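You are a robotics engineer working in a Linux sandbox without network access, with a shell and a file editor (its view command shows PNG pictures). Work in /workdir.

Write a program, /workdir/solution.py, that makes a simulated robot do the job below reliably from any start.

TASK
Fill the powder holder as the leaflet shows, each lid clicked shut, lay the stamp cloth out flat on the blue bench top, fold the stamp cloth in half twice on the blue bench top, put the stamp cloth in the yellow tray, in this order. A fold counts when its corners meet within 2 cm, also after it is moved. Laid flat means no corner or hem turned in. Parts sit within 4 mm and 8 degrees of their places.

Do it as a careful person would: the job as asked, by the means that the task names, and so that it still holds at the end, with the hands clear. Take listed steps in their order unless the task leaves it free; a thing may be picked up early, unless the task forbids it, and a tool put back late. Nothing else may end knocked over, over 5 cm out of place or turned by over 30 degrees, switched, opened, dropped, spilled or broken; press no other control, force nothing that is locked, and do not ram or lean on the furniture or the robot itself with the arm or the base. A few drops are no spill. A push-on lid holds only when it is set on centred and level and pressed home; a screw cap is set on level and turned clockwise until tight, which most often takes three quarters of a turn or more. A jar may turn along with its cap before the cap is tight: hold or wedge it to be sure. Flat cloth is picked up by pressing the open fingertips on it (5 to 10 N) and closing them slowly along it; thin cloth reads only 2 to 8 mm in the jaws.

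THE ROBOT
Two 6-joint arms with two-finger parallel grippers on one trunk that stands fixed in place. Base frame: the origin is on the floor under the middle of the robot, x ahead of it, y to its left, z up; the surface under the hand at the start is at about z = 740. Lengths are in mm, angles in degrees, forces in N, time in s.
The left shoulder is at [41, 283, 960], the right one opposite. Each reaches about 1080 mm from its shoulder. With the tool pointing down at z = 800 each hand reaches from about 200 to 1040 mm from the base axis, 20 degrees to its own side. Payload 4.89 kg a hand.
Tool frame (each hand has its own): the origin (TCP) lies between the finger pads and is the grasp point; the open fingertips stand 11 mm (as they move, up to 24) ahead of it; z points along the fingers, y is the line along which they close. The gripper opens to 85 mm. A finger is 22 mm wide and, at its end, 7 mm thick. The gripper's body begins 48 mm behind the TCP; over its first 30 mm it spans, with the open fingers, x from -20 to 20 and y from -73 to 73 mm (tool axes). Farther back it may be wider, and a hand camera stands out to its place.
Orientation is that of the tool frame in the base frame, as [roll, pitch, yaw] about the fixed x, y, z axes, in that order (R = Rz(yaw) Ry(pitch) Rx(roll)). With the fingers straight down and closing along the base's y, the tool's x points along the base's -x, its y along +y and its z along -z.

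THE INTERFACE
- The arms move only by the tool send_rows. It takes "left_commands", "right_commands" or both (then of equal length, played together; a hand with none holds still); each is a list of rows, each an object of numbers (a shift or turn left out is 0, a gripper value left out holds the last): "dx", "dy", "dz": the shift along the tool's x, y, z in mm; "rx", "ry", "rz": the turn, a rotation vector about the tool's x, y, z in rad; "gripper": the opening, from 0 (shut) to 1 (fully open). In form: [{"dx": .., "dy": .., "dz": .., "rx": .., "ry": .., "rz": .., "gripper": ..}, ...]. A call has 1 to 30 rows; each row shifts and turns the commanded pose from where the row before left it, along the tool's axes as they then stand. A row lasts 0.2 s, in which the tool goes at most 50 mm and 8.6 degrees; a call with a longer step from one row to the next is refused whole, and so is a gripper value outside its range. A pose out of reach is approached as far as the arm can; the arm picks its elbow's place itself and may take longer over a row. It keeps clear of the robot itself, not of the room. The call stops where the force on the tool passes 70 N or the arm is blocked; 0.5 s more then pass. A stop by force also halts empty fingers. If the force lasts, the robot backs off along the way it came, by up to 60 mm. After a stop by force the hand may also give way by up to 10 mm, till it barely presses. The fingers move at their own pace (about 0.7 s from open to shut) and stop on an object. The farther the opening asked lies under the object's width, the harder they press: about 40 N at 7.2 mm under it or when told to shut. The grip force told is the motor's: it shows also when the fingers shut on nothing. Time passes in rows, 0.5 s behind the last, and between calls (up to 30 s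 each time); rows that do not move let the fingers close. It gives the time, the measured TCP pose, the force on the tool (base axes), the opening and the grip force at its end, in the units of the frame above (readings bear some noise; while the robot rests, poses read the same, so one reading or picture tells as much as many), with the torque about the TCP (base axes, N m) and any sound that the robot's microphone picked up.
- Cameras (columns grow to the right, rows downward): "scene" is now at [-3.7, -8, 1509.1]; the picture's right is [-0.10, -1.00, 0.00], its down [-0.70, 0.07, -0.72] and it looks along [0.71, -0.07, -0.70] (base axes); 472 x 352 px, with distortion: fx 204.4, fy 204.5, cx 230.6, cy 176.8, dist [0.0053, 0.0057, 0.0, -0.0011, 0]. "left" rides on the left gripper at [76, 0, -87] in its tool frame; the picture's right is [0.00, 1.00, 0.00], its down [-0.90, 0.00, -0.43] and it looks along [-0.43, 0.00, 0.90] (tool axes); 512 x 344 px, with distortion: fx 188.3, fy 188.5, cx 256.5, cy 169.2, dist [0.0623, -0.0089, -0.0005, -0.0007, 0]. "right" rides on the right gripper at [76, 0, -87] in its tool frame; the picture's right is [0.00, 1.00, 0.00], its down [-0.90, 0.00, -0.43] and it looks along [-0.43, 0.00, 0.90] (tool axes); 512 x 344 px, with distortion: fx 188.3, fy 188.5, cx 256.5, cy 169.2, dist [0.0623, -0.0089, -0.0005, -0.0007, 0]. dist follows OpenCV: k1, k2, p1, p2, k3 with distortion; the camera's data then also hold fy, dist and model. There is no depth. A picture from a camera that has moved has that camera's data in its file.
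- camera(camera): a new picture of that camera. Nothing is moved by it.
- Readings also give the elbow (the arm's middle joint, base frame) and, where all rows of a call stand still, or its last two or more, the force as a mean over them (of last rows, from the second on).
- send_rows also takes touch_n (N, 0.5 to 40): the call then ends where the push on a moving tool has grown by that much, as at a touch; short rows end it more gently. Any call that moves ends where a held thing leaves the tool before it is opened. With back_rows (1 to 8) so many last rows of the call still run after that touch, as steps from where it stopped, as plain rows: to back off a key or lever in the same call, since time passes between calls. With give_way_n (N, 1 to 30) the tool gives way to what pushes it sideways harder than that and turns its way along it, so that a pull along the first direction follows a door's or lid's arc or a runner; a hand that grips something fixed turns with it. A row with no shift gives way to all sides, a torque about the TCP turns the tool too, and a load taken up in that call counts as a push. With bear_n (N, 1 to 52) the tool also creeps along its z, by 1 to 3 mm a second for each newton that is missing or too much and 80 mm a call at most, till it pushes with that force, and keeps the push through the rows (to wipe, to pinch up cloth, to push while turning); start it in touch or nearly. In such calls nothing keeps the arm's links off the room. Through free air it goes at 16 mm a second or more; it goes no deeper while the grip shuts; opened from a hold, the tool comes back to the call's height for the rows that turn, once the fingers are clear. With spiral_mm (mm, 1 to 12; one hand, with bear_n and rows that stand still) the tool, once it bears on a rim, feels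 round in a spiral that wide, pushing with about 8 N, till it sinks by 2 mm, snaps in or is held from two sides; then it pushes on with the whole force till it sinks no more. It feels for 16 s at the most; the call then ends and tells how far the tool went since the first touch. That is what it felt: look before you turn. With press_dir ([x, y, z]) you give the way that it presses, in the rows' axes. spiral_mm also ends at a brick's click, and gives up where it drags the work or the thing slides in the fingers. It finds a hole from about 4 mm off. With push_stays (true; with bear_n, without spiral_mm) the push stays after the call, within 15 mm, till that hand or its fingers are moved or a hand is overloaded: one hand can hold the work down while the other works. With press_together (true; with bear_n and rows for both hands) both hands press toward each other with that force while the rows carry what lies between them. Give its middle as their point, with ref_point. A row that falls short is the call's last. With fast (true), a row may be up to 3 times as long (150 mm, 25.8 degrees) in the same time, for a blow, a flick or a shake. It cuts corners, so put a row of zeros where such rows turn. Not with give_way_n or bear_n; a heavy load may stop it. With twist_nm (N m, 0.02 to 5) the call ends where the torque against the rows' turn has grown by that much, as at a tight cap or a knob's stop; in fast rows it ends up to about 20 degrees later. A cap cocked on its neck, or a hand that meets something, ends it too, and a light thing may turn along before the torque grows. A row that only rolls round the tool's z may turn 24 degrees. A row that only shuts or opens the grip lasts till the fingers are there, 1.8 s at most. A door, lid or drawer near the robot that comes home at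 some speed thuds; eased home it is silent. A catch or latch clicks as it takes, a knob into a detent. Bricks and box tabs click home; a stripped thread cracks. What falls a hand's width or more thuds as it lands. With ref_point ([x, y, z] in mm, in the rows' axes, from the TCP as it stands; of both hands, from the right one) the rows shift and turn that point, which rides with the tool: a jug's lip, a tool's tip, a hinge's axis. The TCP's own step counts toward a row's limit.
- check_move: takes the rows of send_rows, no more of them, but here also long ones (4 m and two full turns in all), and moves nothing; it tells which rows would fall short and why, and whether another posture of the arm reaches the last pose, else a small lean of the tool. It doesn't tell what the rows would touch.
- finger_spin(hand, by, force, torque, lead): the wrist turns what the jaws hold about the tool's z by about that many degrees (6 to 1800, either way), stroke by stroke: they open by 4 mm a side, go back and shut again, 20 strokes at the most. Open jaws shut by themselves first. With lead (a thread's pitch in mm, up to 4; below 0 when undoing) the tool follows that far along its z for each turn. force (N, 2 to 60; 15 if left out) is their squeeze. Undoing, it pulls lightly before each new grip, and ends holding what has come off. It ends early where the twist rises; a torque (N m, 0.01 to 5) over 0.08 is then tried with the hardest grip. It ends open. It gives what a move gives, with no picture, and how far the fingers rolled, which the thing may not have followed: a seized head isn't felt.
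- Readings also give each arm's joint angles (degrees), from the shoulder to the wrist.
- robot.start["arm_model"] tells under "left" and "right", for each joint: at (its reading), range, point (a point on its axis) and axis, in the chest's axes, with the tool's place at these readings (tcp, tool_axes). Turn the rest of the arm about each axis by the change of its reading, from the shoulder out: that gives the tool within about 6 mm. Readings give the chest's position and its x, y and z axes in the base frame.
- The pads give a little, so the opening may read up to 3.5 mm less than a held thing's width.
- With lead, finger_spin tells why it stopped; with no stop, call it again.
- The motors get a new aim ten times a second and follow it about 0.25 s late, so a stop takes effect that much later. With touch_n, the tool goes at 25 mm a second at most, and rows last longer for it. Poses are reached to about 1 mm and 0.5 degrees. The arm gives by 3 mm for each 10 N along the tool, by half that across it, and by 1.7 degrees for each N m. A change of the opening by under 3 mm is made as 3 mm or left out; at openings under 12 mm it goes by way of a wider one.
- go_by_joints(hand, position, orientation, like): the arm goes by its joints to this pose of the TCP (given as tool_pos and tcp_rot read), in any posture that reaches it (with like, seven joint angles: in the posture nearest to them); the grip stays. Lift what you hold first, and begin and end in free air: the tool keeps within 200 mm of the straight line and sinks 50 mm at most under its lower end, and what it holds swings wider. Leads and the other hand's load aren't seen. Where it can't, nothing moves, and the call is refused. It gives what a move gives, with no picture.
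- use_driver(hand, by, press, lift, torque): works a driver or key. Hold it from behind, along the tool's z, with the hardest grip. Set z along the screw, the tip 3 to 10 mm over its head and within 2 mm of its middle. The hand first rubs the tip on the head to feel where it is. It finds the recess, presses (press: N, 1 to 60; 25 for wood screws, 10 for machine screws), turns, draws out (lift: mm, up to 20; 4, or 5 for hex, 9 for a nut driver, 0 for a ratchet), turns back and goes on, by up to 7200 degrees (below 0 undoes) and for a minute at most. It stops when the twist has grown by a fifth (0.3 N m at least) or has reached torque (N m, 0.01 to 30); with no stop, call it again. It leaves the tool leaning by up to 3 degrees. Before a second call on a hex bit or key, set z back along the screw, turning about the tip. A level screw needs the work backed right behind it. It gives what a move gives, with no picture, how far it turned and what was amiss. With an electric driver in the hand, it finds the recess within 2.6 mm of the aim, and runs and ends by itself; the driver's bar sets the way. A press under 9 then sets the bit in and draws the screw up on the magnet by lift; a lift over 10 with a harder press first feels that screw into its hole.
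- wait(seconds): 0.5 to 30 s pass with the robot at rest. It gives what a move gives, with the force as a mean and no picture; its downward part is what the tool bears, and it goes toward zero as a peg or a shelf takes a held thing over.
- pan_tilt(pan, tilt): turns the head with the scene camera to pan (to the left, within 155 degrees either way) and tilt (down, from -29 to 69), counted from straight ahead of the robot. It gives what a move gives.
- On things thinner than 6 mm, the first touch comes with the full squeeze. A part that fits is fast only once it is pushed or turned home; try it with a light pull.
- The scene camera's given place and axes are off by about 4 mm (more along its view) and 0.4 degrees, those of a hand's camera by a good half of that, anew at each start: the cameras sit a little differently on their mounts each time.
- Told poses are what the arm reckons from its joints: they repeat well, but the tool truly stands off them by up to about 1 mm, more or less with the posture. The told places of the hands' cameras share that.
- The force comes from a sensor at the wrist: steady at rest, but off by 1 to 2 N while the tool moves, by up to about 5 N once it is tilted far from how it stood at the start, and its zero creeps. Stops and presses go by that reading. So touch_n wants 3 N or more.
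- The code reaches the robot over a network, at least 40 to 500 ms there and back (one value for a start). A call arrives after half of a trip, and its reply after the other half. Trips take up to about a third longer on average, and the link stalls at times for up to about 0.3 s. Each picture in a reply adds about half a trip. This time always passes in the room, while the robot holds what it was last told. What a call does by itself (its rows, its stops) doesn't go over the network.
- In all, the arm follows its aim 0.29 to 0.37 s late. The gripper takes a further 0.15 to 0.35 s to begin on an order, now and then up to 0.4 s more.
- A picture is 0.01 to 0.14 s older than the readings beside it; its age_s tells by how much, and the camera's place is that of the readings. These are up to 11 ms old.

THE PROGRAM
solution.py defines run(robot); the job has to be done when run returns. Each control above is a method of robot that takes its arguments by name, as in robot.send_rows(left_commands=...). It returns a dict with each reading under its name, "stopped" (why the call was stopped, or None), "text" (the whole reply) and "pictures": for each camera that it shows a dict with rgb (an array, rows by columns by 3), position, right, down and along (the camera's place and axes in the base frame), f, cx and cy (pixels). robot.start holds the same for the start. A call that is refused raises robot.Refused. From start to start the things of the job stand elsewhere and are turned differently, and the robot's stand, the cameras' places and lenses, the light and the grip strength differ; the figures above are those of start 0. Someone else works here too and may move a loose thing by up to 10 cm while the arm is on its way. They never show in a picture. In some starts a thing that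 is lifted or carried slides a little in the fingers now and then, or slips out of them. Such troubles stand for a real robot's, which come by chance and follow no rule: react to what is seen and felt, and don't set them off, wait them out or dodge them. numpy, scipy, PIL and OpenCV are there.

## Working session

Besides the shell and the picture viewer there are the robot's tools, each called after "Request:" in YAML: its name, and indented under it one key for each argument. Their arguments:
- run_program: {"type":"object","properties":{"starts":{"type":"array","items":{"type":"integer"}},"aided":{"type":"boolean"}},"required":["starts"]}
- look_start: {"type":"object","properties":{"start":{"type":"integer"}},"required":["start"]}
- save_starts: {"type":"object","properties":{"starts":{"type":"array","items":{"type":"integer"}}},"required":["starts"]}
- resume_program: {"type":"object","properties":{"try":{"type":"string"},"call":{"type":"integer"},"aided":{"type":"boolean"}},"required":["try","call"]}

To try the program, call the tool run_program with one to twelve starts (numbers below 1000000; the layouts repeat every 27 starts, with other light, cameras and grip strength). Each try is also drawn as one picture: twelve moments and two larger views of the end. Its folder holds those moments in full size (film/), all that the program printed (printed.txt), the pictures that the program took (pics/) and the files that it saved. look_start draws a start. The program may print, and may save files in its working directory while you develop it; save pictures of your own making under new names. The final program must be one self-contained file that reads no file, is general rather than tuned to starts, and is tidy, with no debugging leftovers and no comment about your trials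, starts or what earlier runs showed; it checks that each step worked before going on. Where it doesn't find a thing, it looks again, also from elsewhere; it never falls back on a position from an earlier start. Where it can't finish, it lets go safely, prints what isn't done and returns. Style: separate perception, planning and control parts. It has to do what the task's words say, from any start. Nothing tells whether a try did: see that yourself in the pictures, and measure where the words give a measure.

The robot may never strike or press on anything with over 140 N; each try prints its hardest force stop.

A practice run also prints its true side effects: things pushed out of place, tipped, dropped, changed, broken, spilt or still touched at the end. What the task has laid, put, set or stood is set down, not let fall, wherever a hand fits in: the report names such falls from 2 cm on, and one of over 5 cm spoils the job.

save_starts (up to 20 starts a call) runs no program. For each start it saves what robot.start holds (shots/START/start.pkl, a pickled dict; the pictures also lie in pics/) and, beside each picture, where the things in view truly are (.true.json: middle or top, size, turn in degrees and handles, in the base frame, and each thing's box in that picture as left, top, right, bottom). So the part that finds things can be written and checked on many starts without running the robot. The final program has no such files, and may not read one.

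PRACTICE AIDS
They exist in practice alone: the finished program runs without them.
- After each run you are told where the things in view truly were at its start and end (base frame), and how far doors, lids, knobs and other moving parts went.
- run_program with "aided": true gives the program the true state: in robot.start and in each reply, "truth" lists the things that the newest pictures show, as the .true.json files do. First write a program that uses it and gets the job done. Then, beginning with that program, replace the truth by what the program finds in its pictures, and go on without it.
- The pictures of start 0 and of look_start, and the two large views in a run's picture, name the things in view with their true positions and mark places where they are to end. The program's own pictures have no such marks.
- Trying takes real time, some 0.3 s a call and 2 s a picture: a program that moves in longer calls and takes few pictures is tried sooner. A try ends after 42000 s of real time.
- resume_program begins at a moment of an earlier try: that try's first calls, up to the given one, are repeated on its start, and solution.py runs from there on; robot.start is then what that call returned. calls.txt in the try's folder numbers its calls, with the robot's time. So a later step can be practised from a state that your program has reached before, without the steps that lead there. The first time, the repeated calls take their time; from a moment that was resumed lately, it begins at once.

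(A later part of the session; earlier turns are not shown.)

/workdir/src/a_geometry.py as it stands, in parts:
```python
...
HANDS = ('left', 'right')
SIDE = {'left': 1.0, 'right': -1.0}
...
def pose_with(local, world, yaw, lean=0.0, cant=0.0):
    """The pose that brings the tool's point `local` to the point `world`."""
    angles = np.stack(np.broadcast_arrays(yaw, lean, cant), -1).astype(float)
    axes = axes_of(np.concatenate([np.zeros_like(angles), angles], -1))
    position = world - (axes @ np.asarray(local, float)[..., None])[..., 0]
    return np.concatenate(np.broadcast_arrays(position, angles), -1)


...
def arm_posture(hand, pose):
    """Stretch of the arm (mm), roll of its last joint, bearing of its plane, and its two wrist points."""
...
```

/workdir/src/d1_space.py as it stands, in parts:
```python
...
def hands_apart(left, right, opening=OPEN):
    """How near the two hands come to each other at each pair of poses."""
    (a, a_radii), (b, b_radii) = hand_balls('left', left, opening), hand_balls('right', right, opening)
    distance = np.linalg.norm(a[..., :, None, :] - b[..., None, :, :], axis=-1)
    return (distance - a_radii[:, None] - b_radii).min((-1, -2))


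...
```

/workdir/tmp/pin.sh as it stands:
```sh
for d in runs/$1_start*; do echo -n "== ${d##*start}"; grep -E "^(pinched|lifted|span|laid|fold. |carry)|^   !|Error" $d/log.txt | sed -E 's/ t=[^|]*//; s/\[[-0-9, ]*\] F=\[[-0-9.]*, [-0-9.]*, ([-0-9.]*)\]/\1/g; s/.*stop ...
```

```bash
cd /workdir && for s in 408 435 462 489; do echo "== $s"; grep -v '^   !' runs/012_start$s/log.txt | sed -E 's/ t=[^|]*//; s/F=\[[^]]*\] //g; s/, /,/g' | cut -c1-150; done; cat tmp/mont.py
```

```text
== 408
   00 [[732,-82,2],[814,-104,1],[791,-271,6],[588,-231,16]] open 0.4 top 784.0 sides [85,169,207,208]
      seen 0.371 [185.0,89.0,210.0,203.0] call 2.4
pinched| l [812,-92,765,-165,-10,0] w=7.7 | r [776,-253,766,-39,0,0] w=2.8
laid span 201| l [830,1,772,-153,0,0] w=2.4 | r [830,-199,771,-26,0,0] w=2.8
   01 [[598,39,1],[827,-7,1],[858,-214,2],[620,-253,1]] open 0.9 top 768.0 sides [234,209,241,293]
      seen 0.872 [225.0,242.0,287.0,228.0] call 38.6
pinched| l [619,19,765,-47,0,0] w=2.4 | r [640,-230,765,53,0,0] w=0.0
   02 [[593,37,7],[815,-2,1],[848,-236,2],[608,-248,1]] open 0.9 top 756.0 sides [225,236,240,285]
      seen 0.906 [251.0,240.0,282.0,234.0] call 57.8
pinched| l [617,18,765,-43,0,0] w=2.4 | r [632,-224,766,48,0,0] w=0.7
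   03 [[589,35,8],[809,-2,1],[840,-239,1],[602,-248,1]] open 0.9 top 756.0 sides [223,239,238,283]
      seen 0.905 [251.0,241.0,281.0,232.0] call 75.1
pinched| l [618,14,765,-42,0,0] w=2.4 | r [629,-220,766,47,0,0] w=1.8
laid span 216| l [643,10,771,-45,0,0] w=2.4 | r [640,-210,771,45,0,0] w=1.0
   04 [[618,35,19],[836,-10,1],[853,-258,1],[612,-244,1]] open 0.9 top 759.0 sides [223,249,241,280]
      seen 0.893 [260.0,235.0,280.0,235.0] call 109.2
pinched| l [638,20,765,-52,0,0] w=2.4 | r [636,-226,766,42,0,0] w=0.3
   05 [[617,37,18],[827,-9,1],[844,-261,1],[601,-239,1]] open 0.9 top 761.0 sides [216,253,244,277]
      seen 0.872 [262.0,227.0,278.0,237.0] call 125.7
pinched| l [638,19,765,-53,0,0] w=2.4 | r [630,-219,765,38,0,0] w=1.0
   06 [[608,29,27],[825,-10,1],[835,-264,1],[595,-236,1]] open 0.9 top 767.0 sides [222,254,242,267]
      seen 0.850 [263.0,233.0,270.0,236.0] call 143.2
pinched| l [638,-112,767,-4,20,0] w=2.1 | r [831,-119,765,-5,0,0] w=2.4
fold. up| l [634,-172,913,-4,20,0] w=2.1 | r [828,-179,911,-5,0,0] w=2.4
   up [[613,-155,1],[848,-177,25],[844,-177,16],[609,-157,34]] open 0.1 top 902.0 sides [237,10,237,33]
   07 [[627,-90,1],[841,-132,2],[849,-147,1],[612,-124,1]] open 0.5 top 763.0 sides [218,17,238,37]
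      seen 0.456 [240.0,123.0,234.0,138.0] call 167.3
pinched| l [743,-21,767,-92,10,0] w=9.4 | r [734,-122,767,88,0,0] w=10.5
fold. up| l [653,-16,897,-92,10,0] w=8.8 | r [643,-118,897,88,0,0] w=10.5
   up [[604,-40,1],[719,-56,8],[656,-134,41],[643,-124,27]] open 0.2 top 891.0 sides [116,106,22,96]
   08 [[639,-57,1],[734,-57,1],[713,-141,7],[687,-122,1]] open 0.3 top 770.0 sides [95,87,33,81]
      seen 0.325 [121.0,115.0,193.0,138.0] call 194.0
pinched| r [748,-58,768,88,0,0] w=8.0
carry| r [748,-59,914,88,0,0] w=7.7
   carry [[723,-67,87],[747,-57,147],[710,-124,147],[712,-111,127]] open 0.2 top 926.0 sides [65,77,24,60]
   in [[759,-449,5],[785,-442,17],[758,-510,35],[749,-489,5]] open 0.2 top 796.0 sides [29,75,38,41]
   09 [[759,-449,5],[782,-444,22],[759,-519,29],[749,-489,5]] open 0.2 top 791.0 sides [29,79,40,41]
      seen 0.206 [120.0,114.0,142.0,77.0] call 223.3
END real 1829.0
== 435
   00 [[732,-82,2],[814,-104,1],[791,-271,6],[588,-231,16]] open 0.4 top 784.0 sides [85,169,207,208]
      seen 0.380 [186.0,90.0,214.0,205.0] call 2.5
pinched| l [812,-99,766,9,11,0] w=2.1 | r [773,-257,765,142,0,0] w=2.4
laid span 209| l [830,4,771,23,0,0] w=2.1 | r [830,-205,772,156,0,0] w=2.4
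   01 [[594,-13,2],[830,-11,1],[852,-228,3],[617,-244,1]] open 0.8 top 760.0 sides [236,218,236,232]
      seen 0.845 [245.0,244.0,259.0,233.0] call 38.6
pinched| l [612,-4,766,-45,1,0] w=2.4 | r [632,-224,766,51,0,0] w=1.5
   02 [[726,34,1],[793,-28,13],[735,-220,1],[709,-169,10]] open 0.3 top 780.0 sides [92,201,58,204]
      seen 0.337 [252.0,102.0,245.0,86.0] call 64.4
pinched| l [744,7,765,-53,0,0] w=2.1 | r [703,-198,766,30,0,0] w=2.4
laid span 263| l [641,33,773,-42,0,0] w=2.1 | r [641,-234,772,42,0,0] w=2.1
   03 [[615,59,1],[815,-49,12],[660,-291,1],[678,-196,1]] open 0.6 top 774.0 sides [228,288,97,263]
      seen 0.656 [286.0,233.0,311.0,69.0] call 98.1
pinched| l [633,41,764,-42,0,0] w=2.1 | r [797,-62,766,20,0,0] w=2.1
laid span 182| l [830,-9,770,-99,0,0] w=2.1 | r [830,-191,770,-38,0,0] w=2.1
   04 [[819,12,2],[860,-206,7],[576,-200,-3],[604,-30,6]] open 0.8 top 766.0 sides [222,284,173,219]
      seen 0.764 [281.0,217.0,245.0,198.0] call 146.8
pinched| l [597,-187,766,39,0,0] w=2.4 | r [838,-202,765,-25,0,0] w=1.5
laid span 226| l [641,14,772,-48,0,0] w=2.1 | r [641,-215,772,-112,0,0] w=1.5
   05 [[866,-239,1],[624,-235,11],[624,54,9],[842,37,1]] open 1.0 top 753.0 sides [242,289,219,277]
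      seen 0.970 [275.0,237.0,291.0,240.0] call 185.2
pinched| l [637,33,766,-50,0,0] w=2.4 | r [640,-222,765,45,0,0] w=0.0
   06 [[853,-245,1],[612,-227,8],[623,55,3],[834,36,1]] open 0.9 top 754.0 sides [242,282,212,282]
      seen 0.948 [280.0,227.0,281.0,239.0] call 203.9
pinched| l [642,-93,767,-1,10,0] w=2.1 | r [843,-100,766,-1,0,0] w=2.4
fold. up| l [639,-183,921,-1,10,0] w=2.1 | r [841,-191,920,-1,0,0] w=2.4
   up [[861,-195,25],[619,-193,26],[613,-174,27],[827,-196,32]] open 0.1 top 910.0 sides [242,20,215,35]
   07 [[861,-142,1],[617,-139,8],[613,-131,10],[848,-130,11]] open 0.5 top 758.0 sides [244,9,235,20]
      seen 0.507 [245.0,140.0,246.0,133.0] call 230.0
pinched| l [742,-25,767,-92,10,0] w=4.5 | r [739,-136,766,88,0,0] w=10.8
fold. up| l [832,-29,903,-92,10,0] w=4.5 | r [829,-140,902,87,0,0] w=10.8
   up [[839,-144,45],[814,-140,46],[812,-132,36],[847,-133,53]] open 0.1 top 905.0 sides [25,13,39,16]
   08 [[774,-139,9],[762,-133,1],[777,-121,1],[761,-129,17]] open 0.2 top 789.0 sides [16,19,24,18]
      seen 0.254 [142.0,109.0,146.0,120.0] call 260.3
pinched| r [668,-78,768,88,0,-1] w=6.9
carry| r [669,-79,913,88,0,0] w=6.3
   carry [[677,-130,57],[643,-131,55],[659,-122,36],[676,-122,69]] open 0.1 top 921.0 sides [34,26,37,14]
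   in [[823,-499,7],[806,-491,5],[838,-493,9],[805,-480,17]] open 0.2 top 792.0 sides [19,32,36,28]
   09 [[823,-499,5],[806,-491,5],[838,-494,8],[805,-482,17]] open 0.3 top 780.0 sides [19,32,36,28]
      seen 0.253 [125.0,113.0,144.0,132.0] call 290.9
END real 2525.7
== 462
   00 [[732,-82,2],[814,-104,1],[791,-271,6],[588,-231,16]] open 0.4 top 784.0 sides [85,169,207,208]
      seen 0.374 [184.0,89.0,212.0,204.0] call 2.3
pinched| l [799,-95,766,12,0,0] w=3.5 | r [768,-253,765,139,0,0] w=2.8
laid span 170| l [830,-14,771,23,0,0] w=3.1 | r [830,-186,771,150,0,0] w=2.8
   01 [[738,-2,1],[840,-16,1],[860,-204,1],[621,-184,1]] open 0.5 top 782.0 sides [103,189,240,216]
      seen 0.509 [232.0,208.0,193.0,143.0] call 33.6
pinched| l [823,-6,764,-144,0,0] w=2.8 | r [830,-186,765,-31,0,0] w=2.8
laid span 166| l [830,-17,770,-146,0,0] w=2.8 | r [830,-185,770,-33,0,0] w=2.8
   02 [[675,-41,1],[839,-18,1],[855,-212,1],[629,-196,1]] open 0.5 top 782.0 sides [166,195,227,162]
      seen 0.515 [162.0,215.0,218.0,215.0] call 63.3
pinched| l [823,-8,764,39,0,0] w=3.1 | r [828,-190,764,128,0,0] w=2.8
laid span 174| l [830,-13,770,38,0,0] w=2.8 | r [830,-188,771,126,0,0] w=2.8
   03 [[635,35,1],[833,-22,1],[856,-217,1],[639,-165,1]] open 0.6 top 779.0 sides [206,196,223,200]
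      seen 0.609 [216.0,237.0,217.0,212.0] call 93.4
pinched| l [826,-12,764,32,0,0] w=3.1 | r [837,-192,764,121,0,0] w=2.8
laid span 168| l [829,-17,770,28,0,0] w=2.8 | r [830,-185,770,118,0,0] w=2.8
   04 [[628,43,1],[826,-30,1],[851,-212,1],[636,-161,1]] open 0.6 top 780.0 sides [211,184,221,204]
      seen 0.617 [228.0,240.0,218.0,201.0] call 124.0
pinched| l [826,-14,764,22,0,0] w=4.5 | r [834,-186,764,129,0,0] w=2.8
laid span 159| l [829,-22,772,19,0,0] w=4.5 | r [830,-179,772,126,0,0] w=2.8
   05 [[616,-32,2],[829,-30,1],[852,-203,1],[632,-155,1]] open 0.5 top 783.0 sides [213,175,225,124]
      seen 0.548 [234.0,204.0,218.0,191.0] call 158.9
pinched| l [828,-13,764,17,0,0] w=3.5 | r [829,-181,764,142,0,0] w=2.8
laid span 154| l [830,-22,771,17,0,0] w=3.5 | r [829,-178,771,141,0,0] w=2.8
   06 [[616,-29,3],[832,-31,1],[857,-197,1],[630,-154,1]] open 0.6 top 784.0 sides [216,168,231,126]
      seen 0.568 [234.0,205.0,221.0,190.0] call 187.4
pinched| l [720,-7,767,-92,0,0] w=2.4 | r [723,-175,766,89,0,0] w=2.1
fold. up| l [809,-9,879,-92,0,0] w=2.4 | r [812,-178,879,88,0,0] w=2.1
   up [[783,-32,43],[815,-29,15],[838,-224,1],[803,-172,33]] open 0.2 top 874.0 sides [43,197,70,142]
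   07 [[725,-7,2],[783,-34,1],[792,-220,2],[748,-193,25]] open 0.4 top 781.0 sides [64,186,57,189]
      seen 0.389 [217.0,143.0,193.0,116.0] call 209.7
pinched| l [668,-87,768,2,30,0] w=5.6 | r [783,-100,766,2,0,0] w=5.6
fold. up| l [673,-176,878,2,30,0] w=5.2 | r [788,-190,876,2,0,0] w=2.4
   up [[709,-144,13],[759,-185,1],[835,-214,29],[728,-199,3]] open 0.2 top 869.0 sides [66,86,111,59]
   08 [[714,-123,3],[771,-132,20],[822,-165,2],[682,-185,11]] open 0.3 top 782.0 sides [60,63,142,70]
      seen 0.280 [144.0,103.0,160.0,152.0] call 236.3
pinched| r [721,-48,768,74,1,0] w=2.8
carry| r [722,-47,913,74,0,0] w=2.8
   carry [[740,-88,10],[780,-6,4],[766,-86,43],[709,-80,66]] open 0.2 top 918.0 sides [91,90,62,65]
   in [[810,-509,5],[819,-447,11],[840,-523,11],[778,-474,16]] open 0.2 top 810.0 sides [63,79,79,49]
   09 [[809,-509,8],[823,-448,10],[836,-523,13],[776,-478,13]] open 0.2 top 807.0 sides [63,76,75,46]
      seen 0.158 [87.0,103.0,72.0,111.0] call 267.4
END real 2464.6
== 489
   00 [[732,-82,2],[814,-104,1],[791,-271,6],[588,-231,16]] open 0.4 top 784.0 sides [85,169,207,208]
      seen 0.375 [184.0,90.0,212.0,203.0] call 2.0
pinched| l [801,-96,765,13,0,0] w=5.3 | r [770,-254,766,138,0,0] w=2.8
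laid span 179| l [831,-12,771,24,0,0] w=3.2 | r [830,-190,772,149,0,0] w=2.8
   01 [[624,-1,2],[849,-3,1],[873,-228,1],[630,-231,1]] open 0.9 top 756.0 sides [225,226,243,230]
      seen 0.874 [244.0,241.0,255.0,238.0] call 40.3
pinched| l [641,9,766,-44,0,0] w=2.1 | r [646,-212,766,45,1,0] w=1.6
   02 [[702,11,12],[746,16,6],[736,-212,1],[732,-186,5]] open 0.3 top 780.0 sides [45,228,27,199]
      seen 0.332 [225.0,83.0,245.0,99.0] call 64.5
pinched| l [729,6,771,-11,0,0] w=7.1 | r [688,-182,767,26,0,0] w=2.3
laid span 179| l [644,-6,772,3,0,1] w=6.4 | r [642,-194,772,39,0,-1] w=2.3
   03 [[599,-3,19],[644,-2,1],[666,-205,1],[697,-200,6]] open 0.4 top 780.0 sides [48,204,32,220]
      seen 0.342 [226.0,86.0,245.0,103.0] call 96.5
pinched| l [619,12,768,15,0,-1] w=6.0 | r [626,-188,766,48,0,0] w=2.8
laid span 202| l [642,0,773,13,0,0] w=4.4 | r [640,-201,771,46,0,0] w=2.8
   04 [[613,17,21],[664,-16,1],[584,-152,15],[637,-201,7]] open 0.3 top 775.0 sides [64,158,73,220]
      seen 0.324 [223.0,96.0,238.0,100.0] call 129.2
pinched| l [633,20,764,-16,0,0] w=2.3 | r [604,-162,766,-21,0,0] w=4.8
laid span 182| l [641,-8,772,-6,0,0] w=2.3 | r [641,-191,771,-11,0,0] w=3.2
   05 [[632,-2,28],[685,-43,1],[611,-206,18],[697,-249,3]] open 0.3 top 782.0 sides [72,180,97,257]
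      seen 0.320 [236.0,74.0,264.0,105.0] call 165.2
pinched| l [648,-9,764,-48,0,0] w=2.3 | r [634,-211,767,-2,0,0] w=6.4
laid span 198| l [643,1,771,-44,0,1] w=2.3 | r [641,-201,771,2,0,0] w=6.0
   06 [[624,-8,22],[678,-6,3],[605,-219,11],[706,-257,2]] open 0.3 top 779.0 sides [57,225,108,263]
      seen 0.334 [258.0,57.0,264.0,105.0] call 201.5
pinched| l [641,-140,767,4,30,0] w=6.0 | r [703,-138,768,4,-30,0] w=5.3
fold. up| l [645,-200,908,4,30,0] w=2.8 | r [707,-198,910,4,-30,0] w=3.7
   up [[636,-122,53],[640,-175,12],[609,-218,42],[710,-222,57]] open 0.2 top 908.0 sides [67,61,102,124]
   07 [[594,-36,1],[631,-108,20],[611,-122,24],[689,-144,2]] open 0.2 top 787.0 sides [83,25,84,144]
      seen 0.215 [127.0,117.0,146.0,101.0] call 230.1
pinched| l [637,-101,770,9,20,0] w=9.9 | r [713,-84,769,10,-30,0] w=3.7
fold. up| l [647,-160,851,9,20,0] w=8.7 | r [723,-144,851,10,-30,0] w=3.7
   up [[617,-138,14],[638,-164,100],[616,-173,83],[701,-187,79]] open 0.1 top 870.0 sides [92,29,86,117]
   08 [[604,-122,1],[615,-86,32],[599,-91,9],[684,-102,4]] open 0.2 top 793.0 sides [49,28,86,83]
      seen 0.162 [127.0,82.0,115.0,74.0] call 255.5
pinched| r [665,-66,770,24,0,0] w=9.9
carry| r [665,-66,917,24,0,0] w=9.2
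   carry [[610,-127,151],[617,-94,198],[617,-116,173],[664,-71,154]] open 0.1 top 948.0 sides [58,33,68,78]
   in [[708,-471,21],[730,-445,67],[720,-463,43],[783,-447,23]] open 0.1 top 816.0 sides [57,32,68,79]
   09 [[710,-486,5],[727,-446,52],[715,-455,28],[780,-474,19]] open 0.1 top 803.0 sides [64,28,68,72]
      seen 0.109 [149.0,33.0,138.0,62.0] call 281.8
END real 3089.3
import sys, cv2, numpy as np
def mont(files, out, cols, scale=1.0, crop=None):
    ims=[]
    for f in files:
        im=cv2.imread(f)
        if crop: im=im[crop[1]:crop[3],crop[0]:crop[2]]
        im=cv2.resize(im,None,fx=scale,fy=scale,interpolation=cv2.INTER_CUBIC if scale>=1 else cv2.INTER_AREA)
        ims.append(im)
    h=max(i.shape[0] for i in ims); w=max(i.shape[1] for i in ims)
    rows=(len(ims)+cols-1)//cols
    M=np.zeros((rows*h,cols*w,3),np.uint8)
    for k,i in enumerate(ims):
        M[k//cols*h:k//cols*h+i.shape[0],k%cols*w:k%cols*w+i.shape[1]]=i
    cv2.imwrite(out,M)
if __name__=='__main__':
    mont(sys.argv[4:],sys.argv[1],int(sys.argv[2]),float(sys.argv[3]))
```

```bash
cd /workdir && python3 tmp/mont.py tmp/a.png 7 0.7 runs/012_start300/top_0[1-9].png runs/012_start381/top_0[1-4].png runs/012_start435/top_*.png | tail -1
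```

```text
(no output)
```

View /workdir/tmp/a.png

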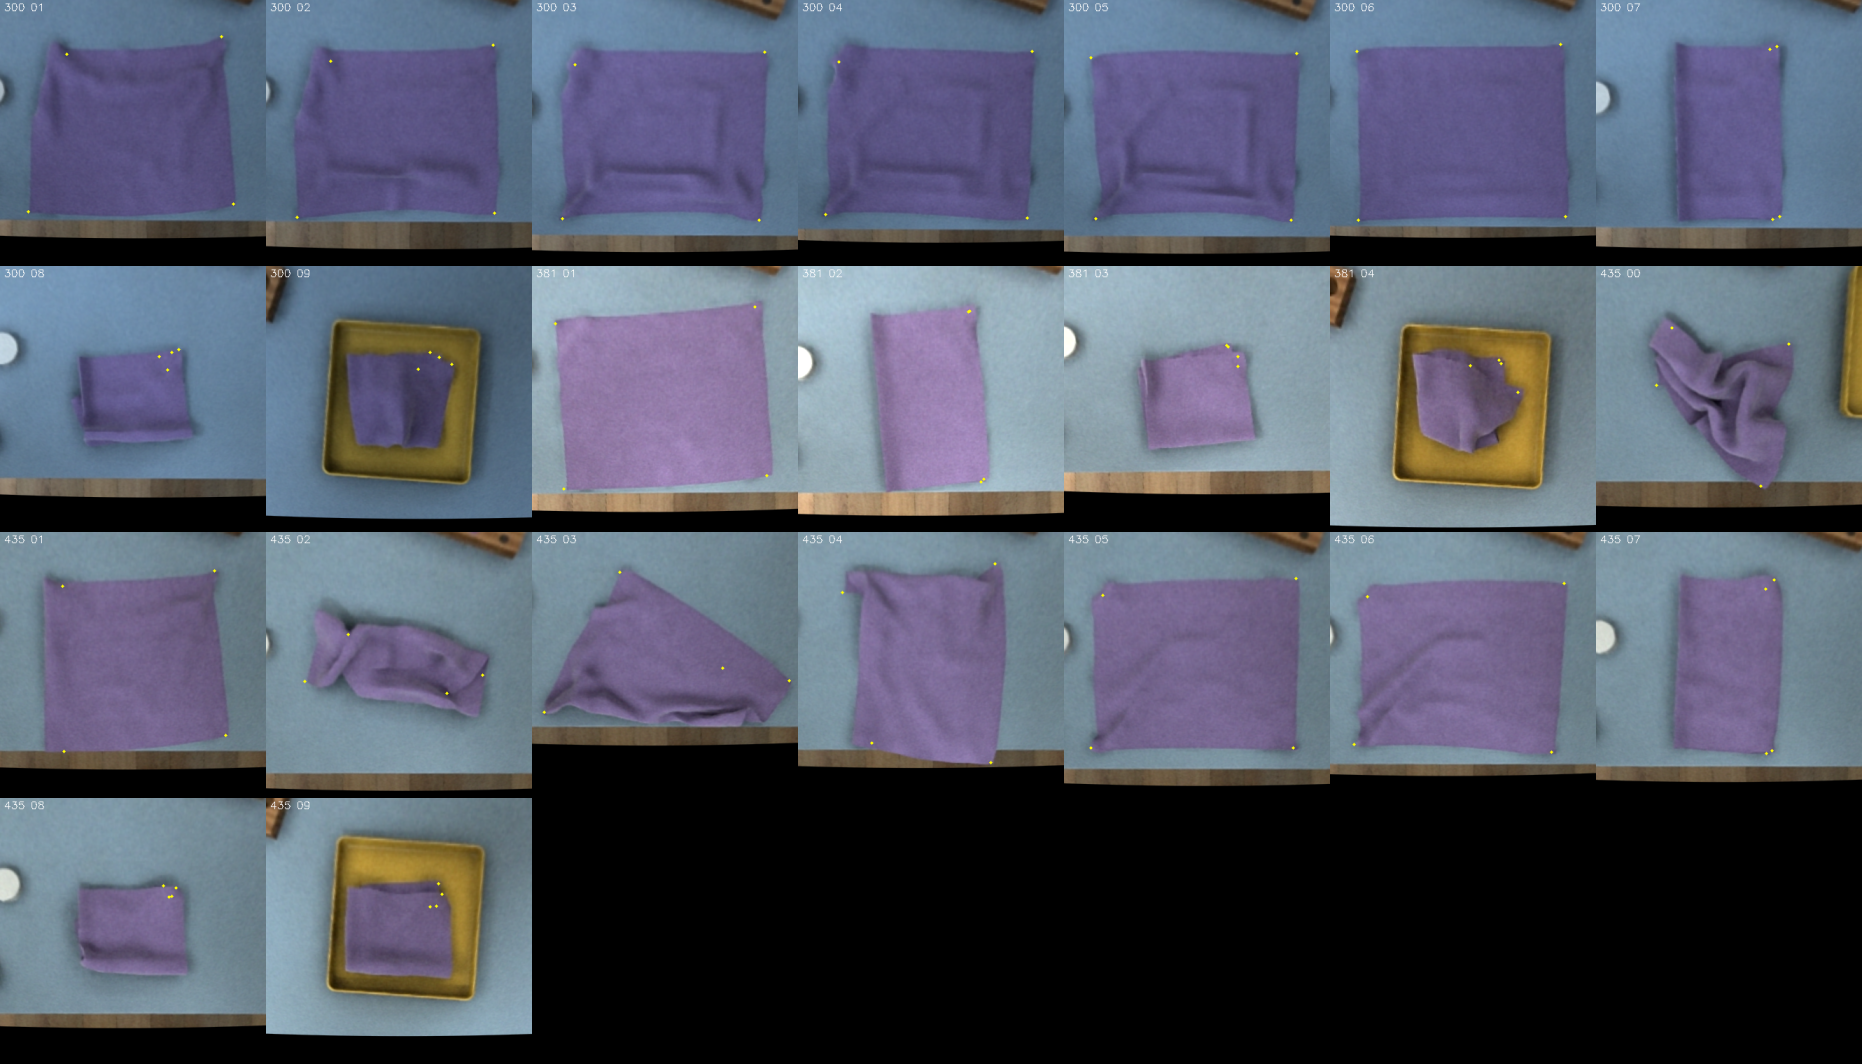

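```bash
cd /workdir && sed -n 55,80p src/d1_space.py; cat src/d3_cloth_plan.py; sed -n 1,52p src/e_body.py; cat dev/build.sh dev/mock1.py dev/mock0.py; tail -22 runs/012_start381/calls.txt | cut -c1-110
```

```text
def traced(poses, count=10):
    """Evenly spaced poses along each leg of a path."""
    return np.concatenate([np.linspace(a, b, count) for a, b in zip(poses, poses[1:])])


def route(hand, start, goal, opening, blocks, height=TRAVEL_Z, margin=8.0):
    """Five poses that lead from start to goal, over all that stands on the bench; None if none are found."""
    goal = unwound(hand, goal)
    up, over = (np.array([*pose[:2], max(pose[2], height), *pose[3:]]) for pose in (start, goal))
    middle = (up + over) / 2
    inward = np.append(unit(PARKED[hand][:2] * [0.1, 0.9] - middle[:2]), np.zeros(4))
    for pull in (0, 60, 130, 220):
        for share in (0.5, 0.0, 1.0):
            via = middle + inward * pull
            via[3:] = up[3:] + (over[3:] - up[3:]) * share
            poses = traced([up, via, over], 14)
            ends = min(margin, clearance(hand, [up, over], opening, blocks).min() - 1)
            if within_reach(hand, poses, -3).all() and clearance(hand, poses, opening, blocks).min() > ends:
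                return np.array([start, up, via, over, goal])
    return None


# ======================================================================================
# Planning: the cloth.
# ======================================================================================

def pinch_options(hand, point, closing, opening, blocks, moves=(), swerves=(0,)):
    """Poses with the fingertips on the bench at that point, from which the hand can make those moves, with costs."""
    swerve, flip, lean = (a.ravel() for a in np.meshgrid(swerves, (-90, 90), (0, 10, -10, 20, -20, 30, -30)))
    lowest = np.stack([11.0 * np.sign(lean), 0 * lean, np.full(lean.shape, tip_ahead(opening))], -1)
    poses = unwound(hand, pose_with(lowest, at_height(point, BENCH_Z), closing + swerve + flip, lean))
    path = poses[:, None] + np.array([[*move, 0, 0, 0] for move in [(0, 0, 0), (0, 0, 95), *moves]
                                      + [(x, y, 95) for x, y, _ in moves[-1:]]])
    stretch, rolls = arm_posture(hand, path)[:2]
    good = within_reach(hand, path, 3).all(1) & (np.ptp(rolls, axis=1) < 180)
    good &= clearance(hand, path, opening + 6, blocks).min(1) > 2
    costs = np.abs(lean) + 0.4 * np.abs(swerve) + 0.04 * np.abs(rolls[:, 0]) + 0.2 * np.maximum(stretch.max(1) - 780, 0)
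    order = [k for k in np.argsort(costs) if good[k]][:10]
    return poses[order], costs[order]


def pinch_pair(points, closings, opening, blocks, moves=(), swerves=(0,), turn=0.0):
    """The best poses for both hands to pinch at once and then turn as a pair, with their cost; or None."""
    (left, left_costs), (right, right_costs) = (
        pinch_options(hand, point, closing, opening, blocks, moves, swerves)
        for hand, point, closing in zip(HANDS, points, closings))
    if not len(left) or not len(right):
        return None
    apart = hands_apart(left[:, None], right[None], opening)
    costs = left_costs[:, None] + right_costs + 0.3 * np.maximum(60 - apart, 0) + 1e4 * (apart < 22)
    costs += 1e4 * (np.abs(left[:, None, 3] + turn + 15) > 150) + 1e4 * (np.abs(right[:, 3] + turn - 15) > 150)
    i, j = np.unravel_index(costs.argmin(), costs.shape)
    return (costs[i, j], {'left': left[i], 'right': right[j]}) if costs[i, j] < 1e4 else None


def plan_lift(cloth, pairs, depth, opening, blocks):
    """Pinches at one of the pairs (index, index, cost) of the outline's points; None if none can be reached."""
    plans = []
    for first, second, cost in pairs:
        for indices in ((first, second), (second, first)):
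            tips = cloth.outline[list(indices)]
            inward = np.array([cloth.wedge(index, 32)[1] for index in indices])
            turn = wrap(90 - bearing(tips[0] - tips[1]))
            plan = abs(turn) < 115 and pinch_pair(tips + inward * depth, bearing(inward) + 90, opening, blocks,
                                                  swerves=(0, 20, -20, 40, -40, 65, -65, 90), turn=turn)
            if plan:
                plans.append((cost + 0.3 * plan[0] + 0.25 * abs(turn), plan[1]))
    return min(plans, key=lambda plan: plan[0], default=(0, None))[1]


def likely_hems(cloth):
    """Pairs of points of a crumpled cloth that may be the two ends of a hem, as plan_lift takes them."""
    pairs = []
    for (first, first_flaw), (second, second_flaw) in itertools.combinations(cloth.points(), 2):
        start, end = cloth.outline[[first, second]]
        across = (cloth.outline - start) @ left_of(unit(end - start))
        outside = min(across.max(), -across.min())
        if 120 < np.linalg.norm(end - start) < 310:
            pairs.append((first, second, 0.6 * (first_flaw + second_flaw) + 0.6 * outside))
    return sorted(pairs, key=lambda pair: pair[2])[:8]


def fold_moves(half, way, back):
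    """Moves that lift a cloth by its middle line and lay both halves down, trailing, toward `way`."""
    steps = [(back, 40), (0, half + 15), (10, half - 15), (0.55 * half, 0.5 * half), (half + 5, 25), (half + 30, 8)]
    return [(*(way * (forward - back)), up) for forward, up in steps]


def plan_fold(corners, opening, inset, goal, blocks):
    """Pinches and moves that halve the first side of the figure and leave the cloth near the goal; or None."""
    middles = np.array([corners[:2].mean(0), corners[2:].mean(0)])
    length = corners[1] - corners[0] + corners[2] - corners[3]
    half, along, across = np.linalg.norm(length) / 4, unit(length), unit(middles[1] - middles[0])
    points = middles + inset * np.array([across, -across])
    plans = []
    for order, way, back in itertools.product((1, -1), (along, -along), (0, 30, 60, 90)):
        moves = fold_moves(half, way, back)
        plan = pinch_pair(points[::order], [bearing(along)] * 2, opening, blocks, moves)
        if plan:
            end = middles.mean(0) + way * (half / 2 + 30 - back)
            plans.append((plan[0] + 0.3 * np.linalg.norm(end - goal), plan[1], moves))
    return min(plans, key=lambda plan: plan[0], default=(0, None, None))[1:]


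# ======================================================================================
# Control: the arms.
# ======================================================================================

class Trouble(Exception):
    """A step that did not go as planned."""


class Body:
    """Moves the hands along poses of the base frame, and takes their pictures."""

    def __init__(self, robot):
        self.robot = robot
        self.state = robot.start
        self.cast = dict.fromkeys(HANDS)

    def pose(self, hand):
        axes = Rotation.from_euler('xyz', self.state[hand + '_tcp_rot'], degrees=True).as_matrix()
        return unwound(hand, pose_from(self.state[hand + '_tool_pos'], axes))

    def width(self, hand):
        return self.state[hand + '_width']

    def force(self, hand):
        return np.array(self.state[hand + '_contact_force'])

    def look(self, hand):
        view = View(self.robot.camera(camera=hand)['pictures'][hand], self.cast[hand])
        self.cast[hand] = view.cast
        return view

    def send(self, rows, **options):
        """Plays rows for one or both hands; tells whether they ran to their end."""
        for k in range(0, len(next(iter(rows.values()))), 30):
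            self.state = self.robot.send_rows(**{h + '_commands': r[k:k + 30] for h, r in rows.items()}, **options)
            if self.state['stopped'] or 'out of reach' in self.state['text']:
                return False
        return True

    def go(self, paths, grip=None, step=45.0, swing=8.0, **options):
        """Takes each hand through its poses, the hands keeping time; tells whether they arrived."""
        tracks = {h: np.vstack([self.pose(h), unwound(h, np.atleast_2d(p))]) for h, p in paths.items()}
        legs = [np.diff(track, axis=0) for track in tracks.values()]
        lengths = [np.maximum(np.linalg.norm(leg[:, :3], axis=1) / step, np.linalg.norm(leg[:, 3:], axis=1) / swing)
                   for leg in legs]
        counts = np.ceil(np.max(lengths, 0)).astype(int).clip(1)
        rows = {}
        for hand, track in tracks.items():
            poses = np.vstack([track[0]] + [np.linspace(a, b, n + 1)[1:] for a, b, n in zip(track, track[1:], counts)])
            axes = axes_of(poses)
cd /workdir; cat src/a_geometry.py src/b_view.py src/c2_cloth_sight.py src/d1_space.py src/d3_cloth_plan.py src/e_body.py src/g_cloth.py dev/devlib.py "$@" dev/devtail.py > solution.py
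"""dry run with synthetic flat-cloth pictures"""
import re
src=open('/workdir/dev/mock0.py').read()
src=src.replace("        return dict(pictures={camera:x['pic']}","""        import cv2
        s.k=getattr(s,'k',0)+(camera!='scene'); pic=dict(x['pic'])
        if s.k>1 and camera!='scene':
            M=Ro.from_euler('xyz',s.s[camera+'_tcp_rot'],degrees=True).as_matrix()
            pic.update(position=s.s[camera+'_tool_pos']+M@[76,0,-87],right=M@[0,1,0],down=M@[-.9,0,-.43],along=M@[-.43,0,.9])
            v=G['View'](dict(pic),np.zeros(2)); im=np.zeros((344,512,3),np.uint8); im[:]=np.median(x['pic']['rgb'][60:120,330:380].reshape(-1,3),0)
            q={2:[[610,46],[850,10],[860,-235],[612,-250]],3:[[620,30],[850,46],[850,-250],[620,-235]],4:[[610,49],[850,49],[850,-249],[610,-249]],5:[[610,-20],[850,-20],[850,-168],[610,-168]],6:[[670,-20],[790,-20],[790,-168],[670,-168]]}.get(s.k,[[720,-370],[840,-370],[840,-510],[720,-510]])
            q=G['traced'](np.array(q+q[:1],float)); cv2.fillPoly(im,[np.int32(v.project(G['at_height'](q,742))*16)],(im[0,0]*np.exp([-.12,-.41,-.19])).tolist(),cv2.LINE_AA,4); pic['rgb']=im
        return dict(pictures={camera:pic}""")
exec(src)
"""kinematic dry run with a canned picture: python3 dev/mock0.py START"""
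import sys, os, pickle, copy, numpy as np
from scipy.spatial.transform import Rotation as Ro
st=int(sys.argv[1]); os.makedirs(f'/tmp/mock/start{st}',exist_ok=True); os.chdir(f'/tmp/mock/start{st}'); open('log.txt','w')
G={}; exec(open('/workdir/solution.py').read(),G)
D=pickle.load(open('/workdir/runs/008_start111/data.pkl','rb'))
class R:
    Refused=RuntimeError
    def __init__(s):
        s.start=dict(D['start']); s.start['truth']=list(D['truth'].values()); s.s=dict(s.start); s.n=0
    def send_rows(s,left_commands=None,right_commands=None,**o):
        s.s=dict(s.s); s.s['stopped']=None; s.s['text']=''; s.n+=1; k=3 if o.get('fast') else 1
        if left_commands and right_commands: assert len(left_commands)==len(right_commands)
        for h,rows in (('left',left_commands),('right',right_commands)):
            if not rows: continue
            assert len(rows)<=30
            p=np.array(s.s[h+'_tool_pos']); M=Ro.from_euler('xyz',s.s[h+'_tcp_rot'],degrees=True)
            for r in rows:
                d=np.array([r.get(x,0) for x in('dx','dy','dz')]); w=np.array([r.get(x,0) for x in('rx','ry','rz')])
                assert np.linalg.norm(d)<=50*k and np.degrees(np.linalg.norm(w))<=8.6*k,(d,w)
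                p=p+M.apply(d); M=M*Ro.from_rotvec(w)
                if 'gripper' in r: s.s[h+'_width']=max(2,85*r['gripper'])
                q=G['pose_from'](p,M.as_matrix())
                if not G['within_reach'](h,q): print('call',s.n,h,'out of reach',q.round(),np.round(G['arm_posture'](h,q)[:2]))
            s.s[h+'_tool_pos']=p.tolist(); s.s[h+'_tcp_rot']=M.as_euler('xyz',degrees=True).tolist()
        s.s['clock']+=.2*len(left_commands or right_commands)+.7
        return s.s
    def camera(s,camera):
        if s.n>10: [t for t in s.start['truth'] if 'corners' in t][0]['own_corners']=[[610,46,741],[850,43,741],[860,-245,741],[620,-248,741]]
        x=[x for x in D['shots'] if x['tag']=='cloth'][0]
        return dict(pictures={camera:x['pic']},truth=s.start['truth'],text='',stopped=None,clock=s.s['clock'])
r=R(); G['run'](r); print('calls',r.n,'clock',r.s['clock']); print(open('log.txt').read()[-int(sys.argv[2]) if len(sys.argv)>2 else -300:])
23 75.6 s send_rows
24 75.7 s camera
25 79.7 s send_rows
26 81.2 s send_rows
27 94.0 s send_rows
28 96.5 s send_rows
29 100.4 s send_rows
30 102.5 s send_rows
31 103.8 s send_rows
32 107.1 s send_rows
33 107.2 s camera
34 110.0 s send_rows
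35 111.5 s send_rows
36 116.6 s send_rows
37 119.0 s send_rows
38 119.0 s camera
39 123.4 s send_rows
40 127.1 s send_rows
41 129.4 s send_rows
42 130.7 s send_rows
43 133.0 s send_rows
44 133.1 s camera
```

```bash
cd /workdir
ls runs/012_start381/film | head -20; python3 tmp/mont.py tmp/b.png 3 1 $(ls runs/012_start381/film/*.png | sed -n '2p;4p;12p')
```

```text
00_0s.png
01_20s.png
02_27s.png
03_39s.png
04_49s.png
05_69s.png
06_76s.png
07_94s.png
08_100s.png
09_117s.png
10_119s.png
11_133s.png
```

View /workdir/tmp/b.png

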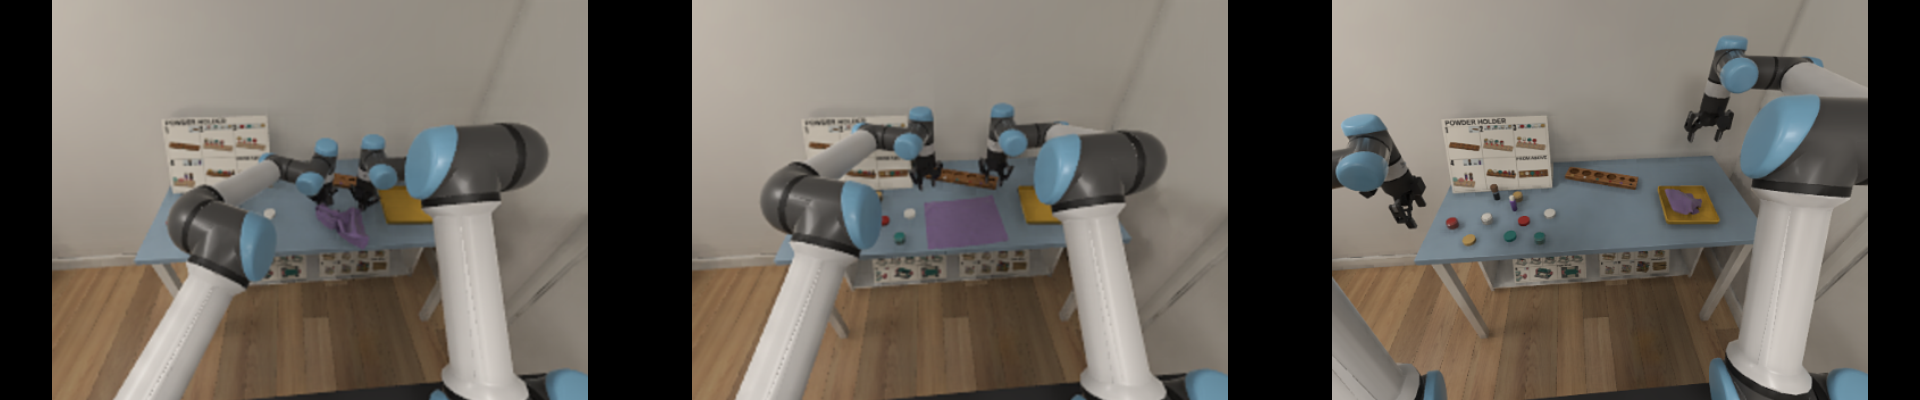

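```bash
cd /workdir && cat src/a_geometry.py src/b_view.py src/d1_space.py > /tmp/lib.py && cat > /tmp/t.py <<'E'
exec(open('/tmp/lib.py').read())
np.set_printoptions(suppress=True, precision=0)
for yc in (-85,0,20):
  for splay in (0,10,20):
    out=[]
    for c in (90,75,60,30,0):
        P={}
        for h in HANDS:
            s=SIDE[h]; P[h]=pose_with([0,0,24],np.array([596,yc+s*60,741.]),-s*(90+splay),0,s*c)
        out.append((c,int(hands_apart(P['left'],P['right'],40)),[np.round(arm_posture(h,P[h])[:2]).astype(int).tolist() for h in HANDS]))
    print(yc,splay,out)
print(arm_posture('left',pose_with([0,0,24],np.array([596,60,741.]),-90,0,90)))
E
python3 /tmp/t.py
```

```text
-85 0 [(90, 0, [[596, -90], [482, 90]]), (75, 3, [[533, -76], [420, 83]]), (60, 3, [[491, -66], [377, 78]]), (30, 3, [[496, -59], [383, 74]]), (0, 4, [[586, -61], [490, 76]])]
-85 10 [(90, 83, [[564, -90], [460, 90]]), (75, 81, [[506, -82], [399, 88]]), (60, 76, [[469, -75], [358, 86]]), (30, 50, [[482, -70], [373, 85]]), (0, 4, [[586, -71], [490, 86]])]
-85 20 [(90, 101, [[539, -90], [447, 90]]), (75, 97, [[484, -86], [385, 93]]), (60, 93, [[450, -83], [346, 95]]), (30, 79, [[472, -81], [367, 96]]), (0, 4, [[586, -81], [490, 96]])]
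0 0 [(90, 0, [[535, -90], [535, 90]]), (75, 3, [[473, -80], [473, 80]]), (60, 3, [[430, -72], [430, 72]]), (30, 3, [[436, -66], [436, 66]]), (0, 4, [[534, -68], [534, 68]])]
0 10 [(90, 83, [[507, -90], [507, 90]]), (75, 81, [[448, -85], [448, 85]]), (60, 76, [[410, -81], [410, 81]]), (30, 50, [[424, -77], [424, 77]]), (0, 4, [[534, -78], [534, 78]])]
0 20 [(90, 101, [[488, -90], [488, 90]]), (75, 97, [[430, -89], [430, 89]]), (60, 93, [[394, -88], [394, 88]]), (30, 79, [[415, -88], [415, 88]]), (0, 4, [[534, -88], [534, 88]])]
20 0 [(90, 0, [[522, -90], [549, 90]]), (75, 3, [[460, -81], [486, 79]]), (60, 3, [[417, -73], [444, 71]]), (30, 3, [[423, -68], [449, 64]]), (0, 4, [[523, -70], [545, 66]])]
20 10 [(90, 83, [[495, -90], [520, 90]]), (75, 81, [[436, -85], [461, 84]]), (60, 76, [[397, -82], [423, 79]]), (30, 50, [[411, -79], [437, 75]]), (0, 4, [[523, -80], [545, 76]])]
20 20 [(90, 101, [[477, -90], [499, 90]]), (75, 97, [[418, -90], [442, 88]]), (60, 93, [[382, -90], [406, 87]]), (30, 79, [[403, -90], [428, 86]]), (0, 4, [[523, -90], [545, 86]])]
(np.float64(535.0747611315637), np.float64(-90.0), np.float64(-35.80592226680557), array([330.,  60., 641.]), array([330.,  60., 741.]))
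```

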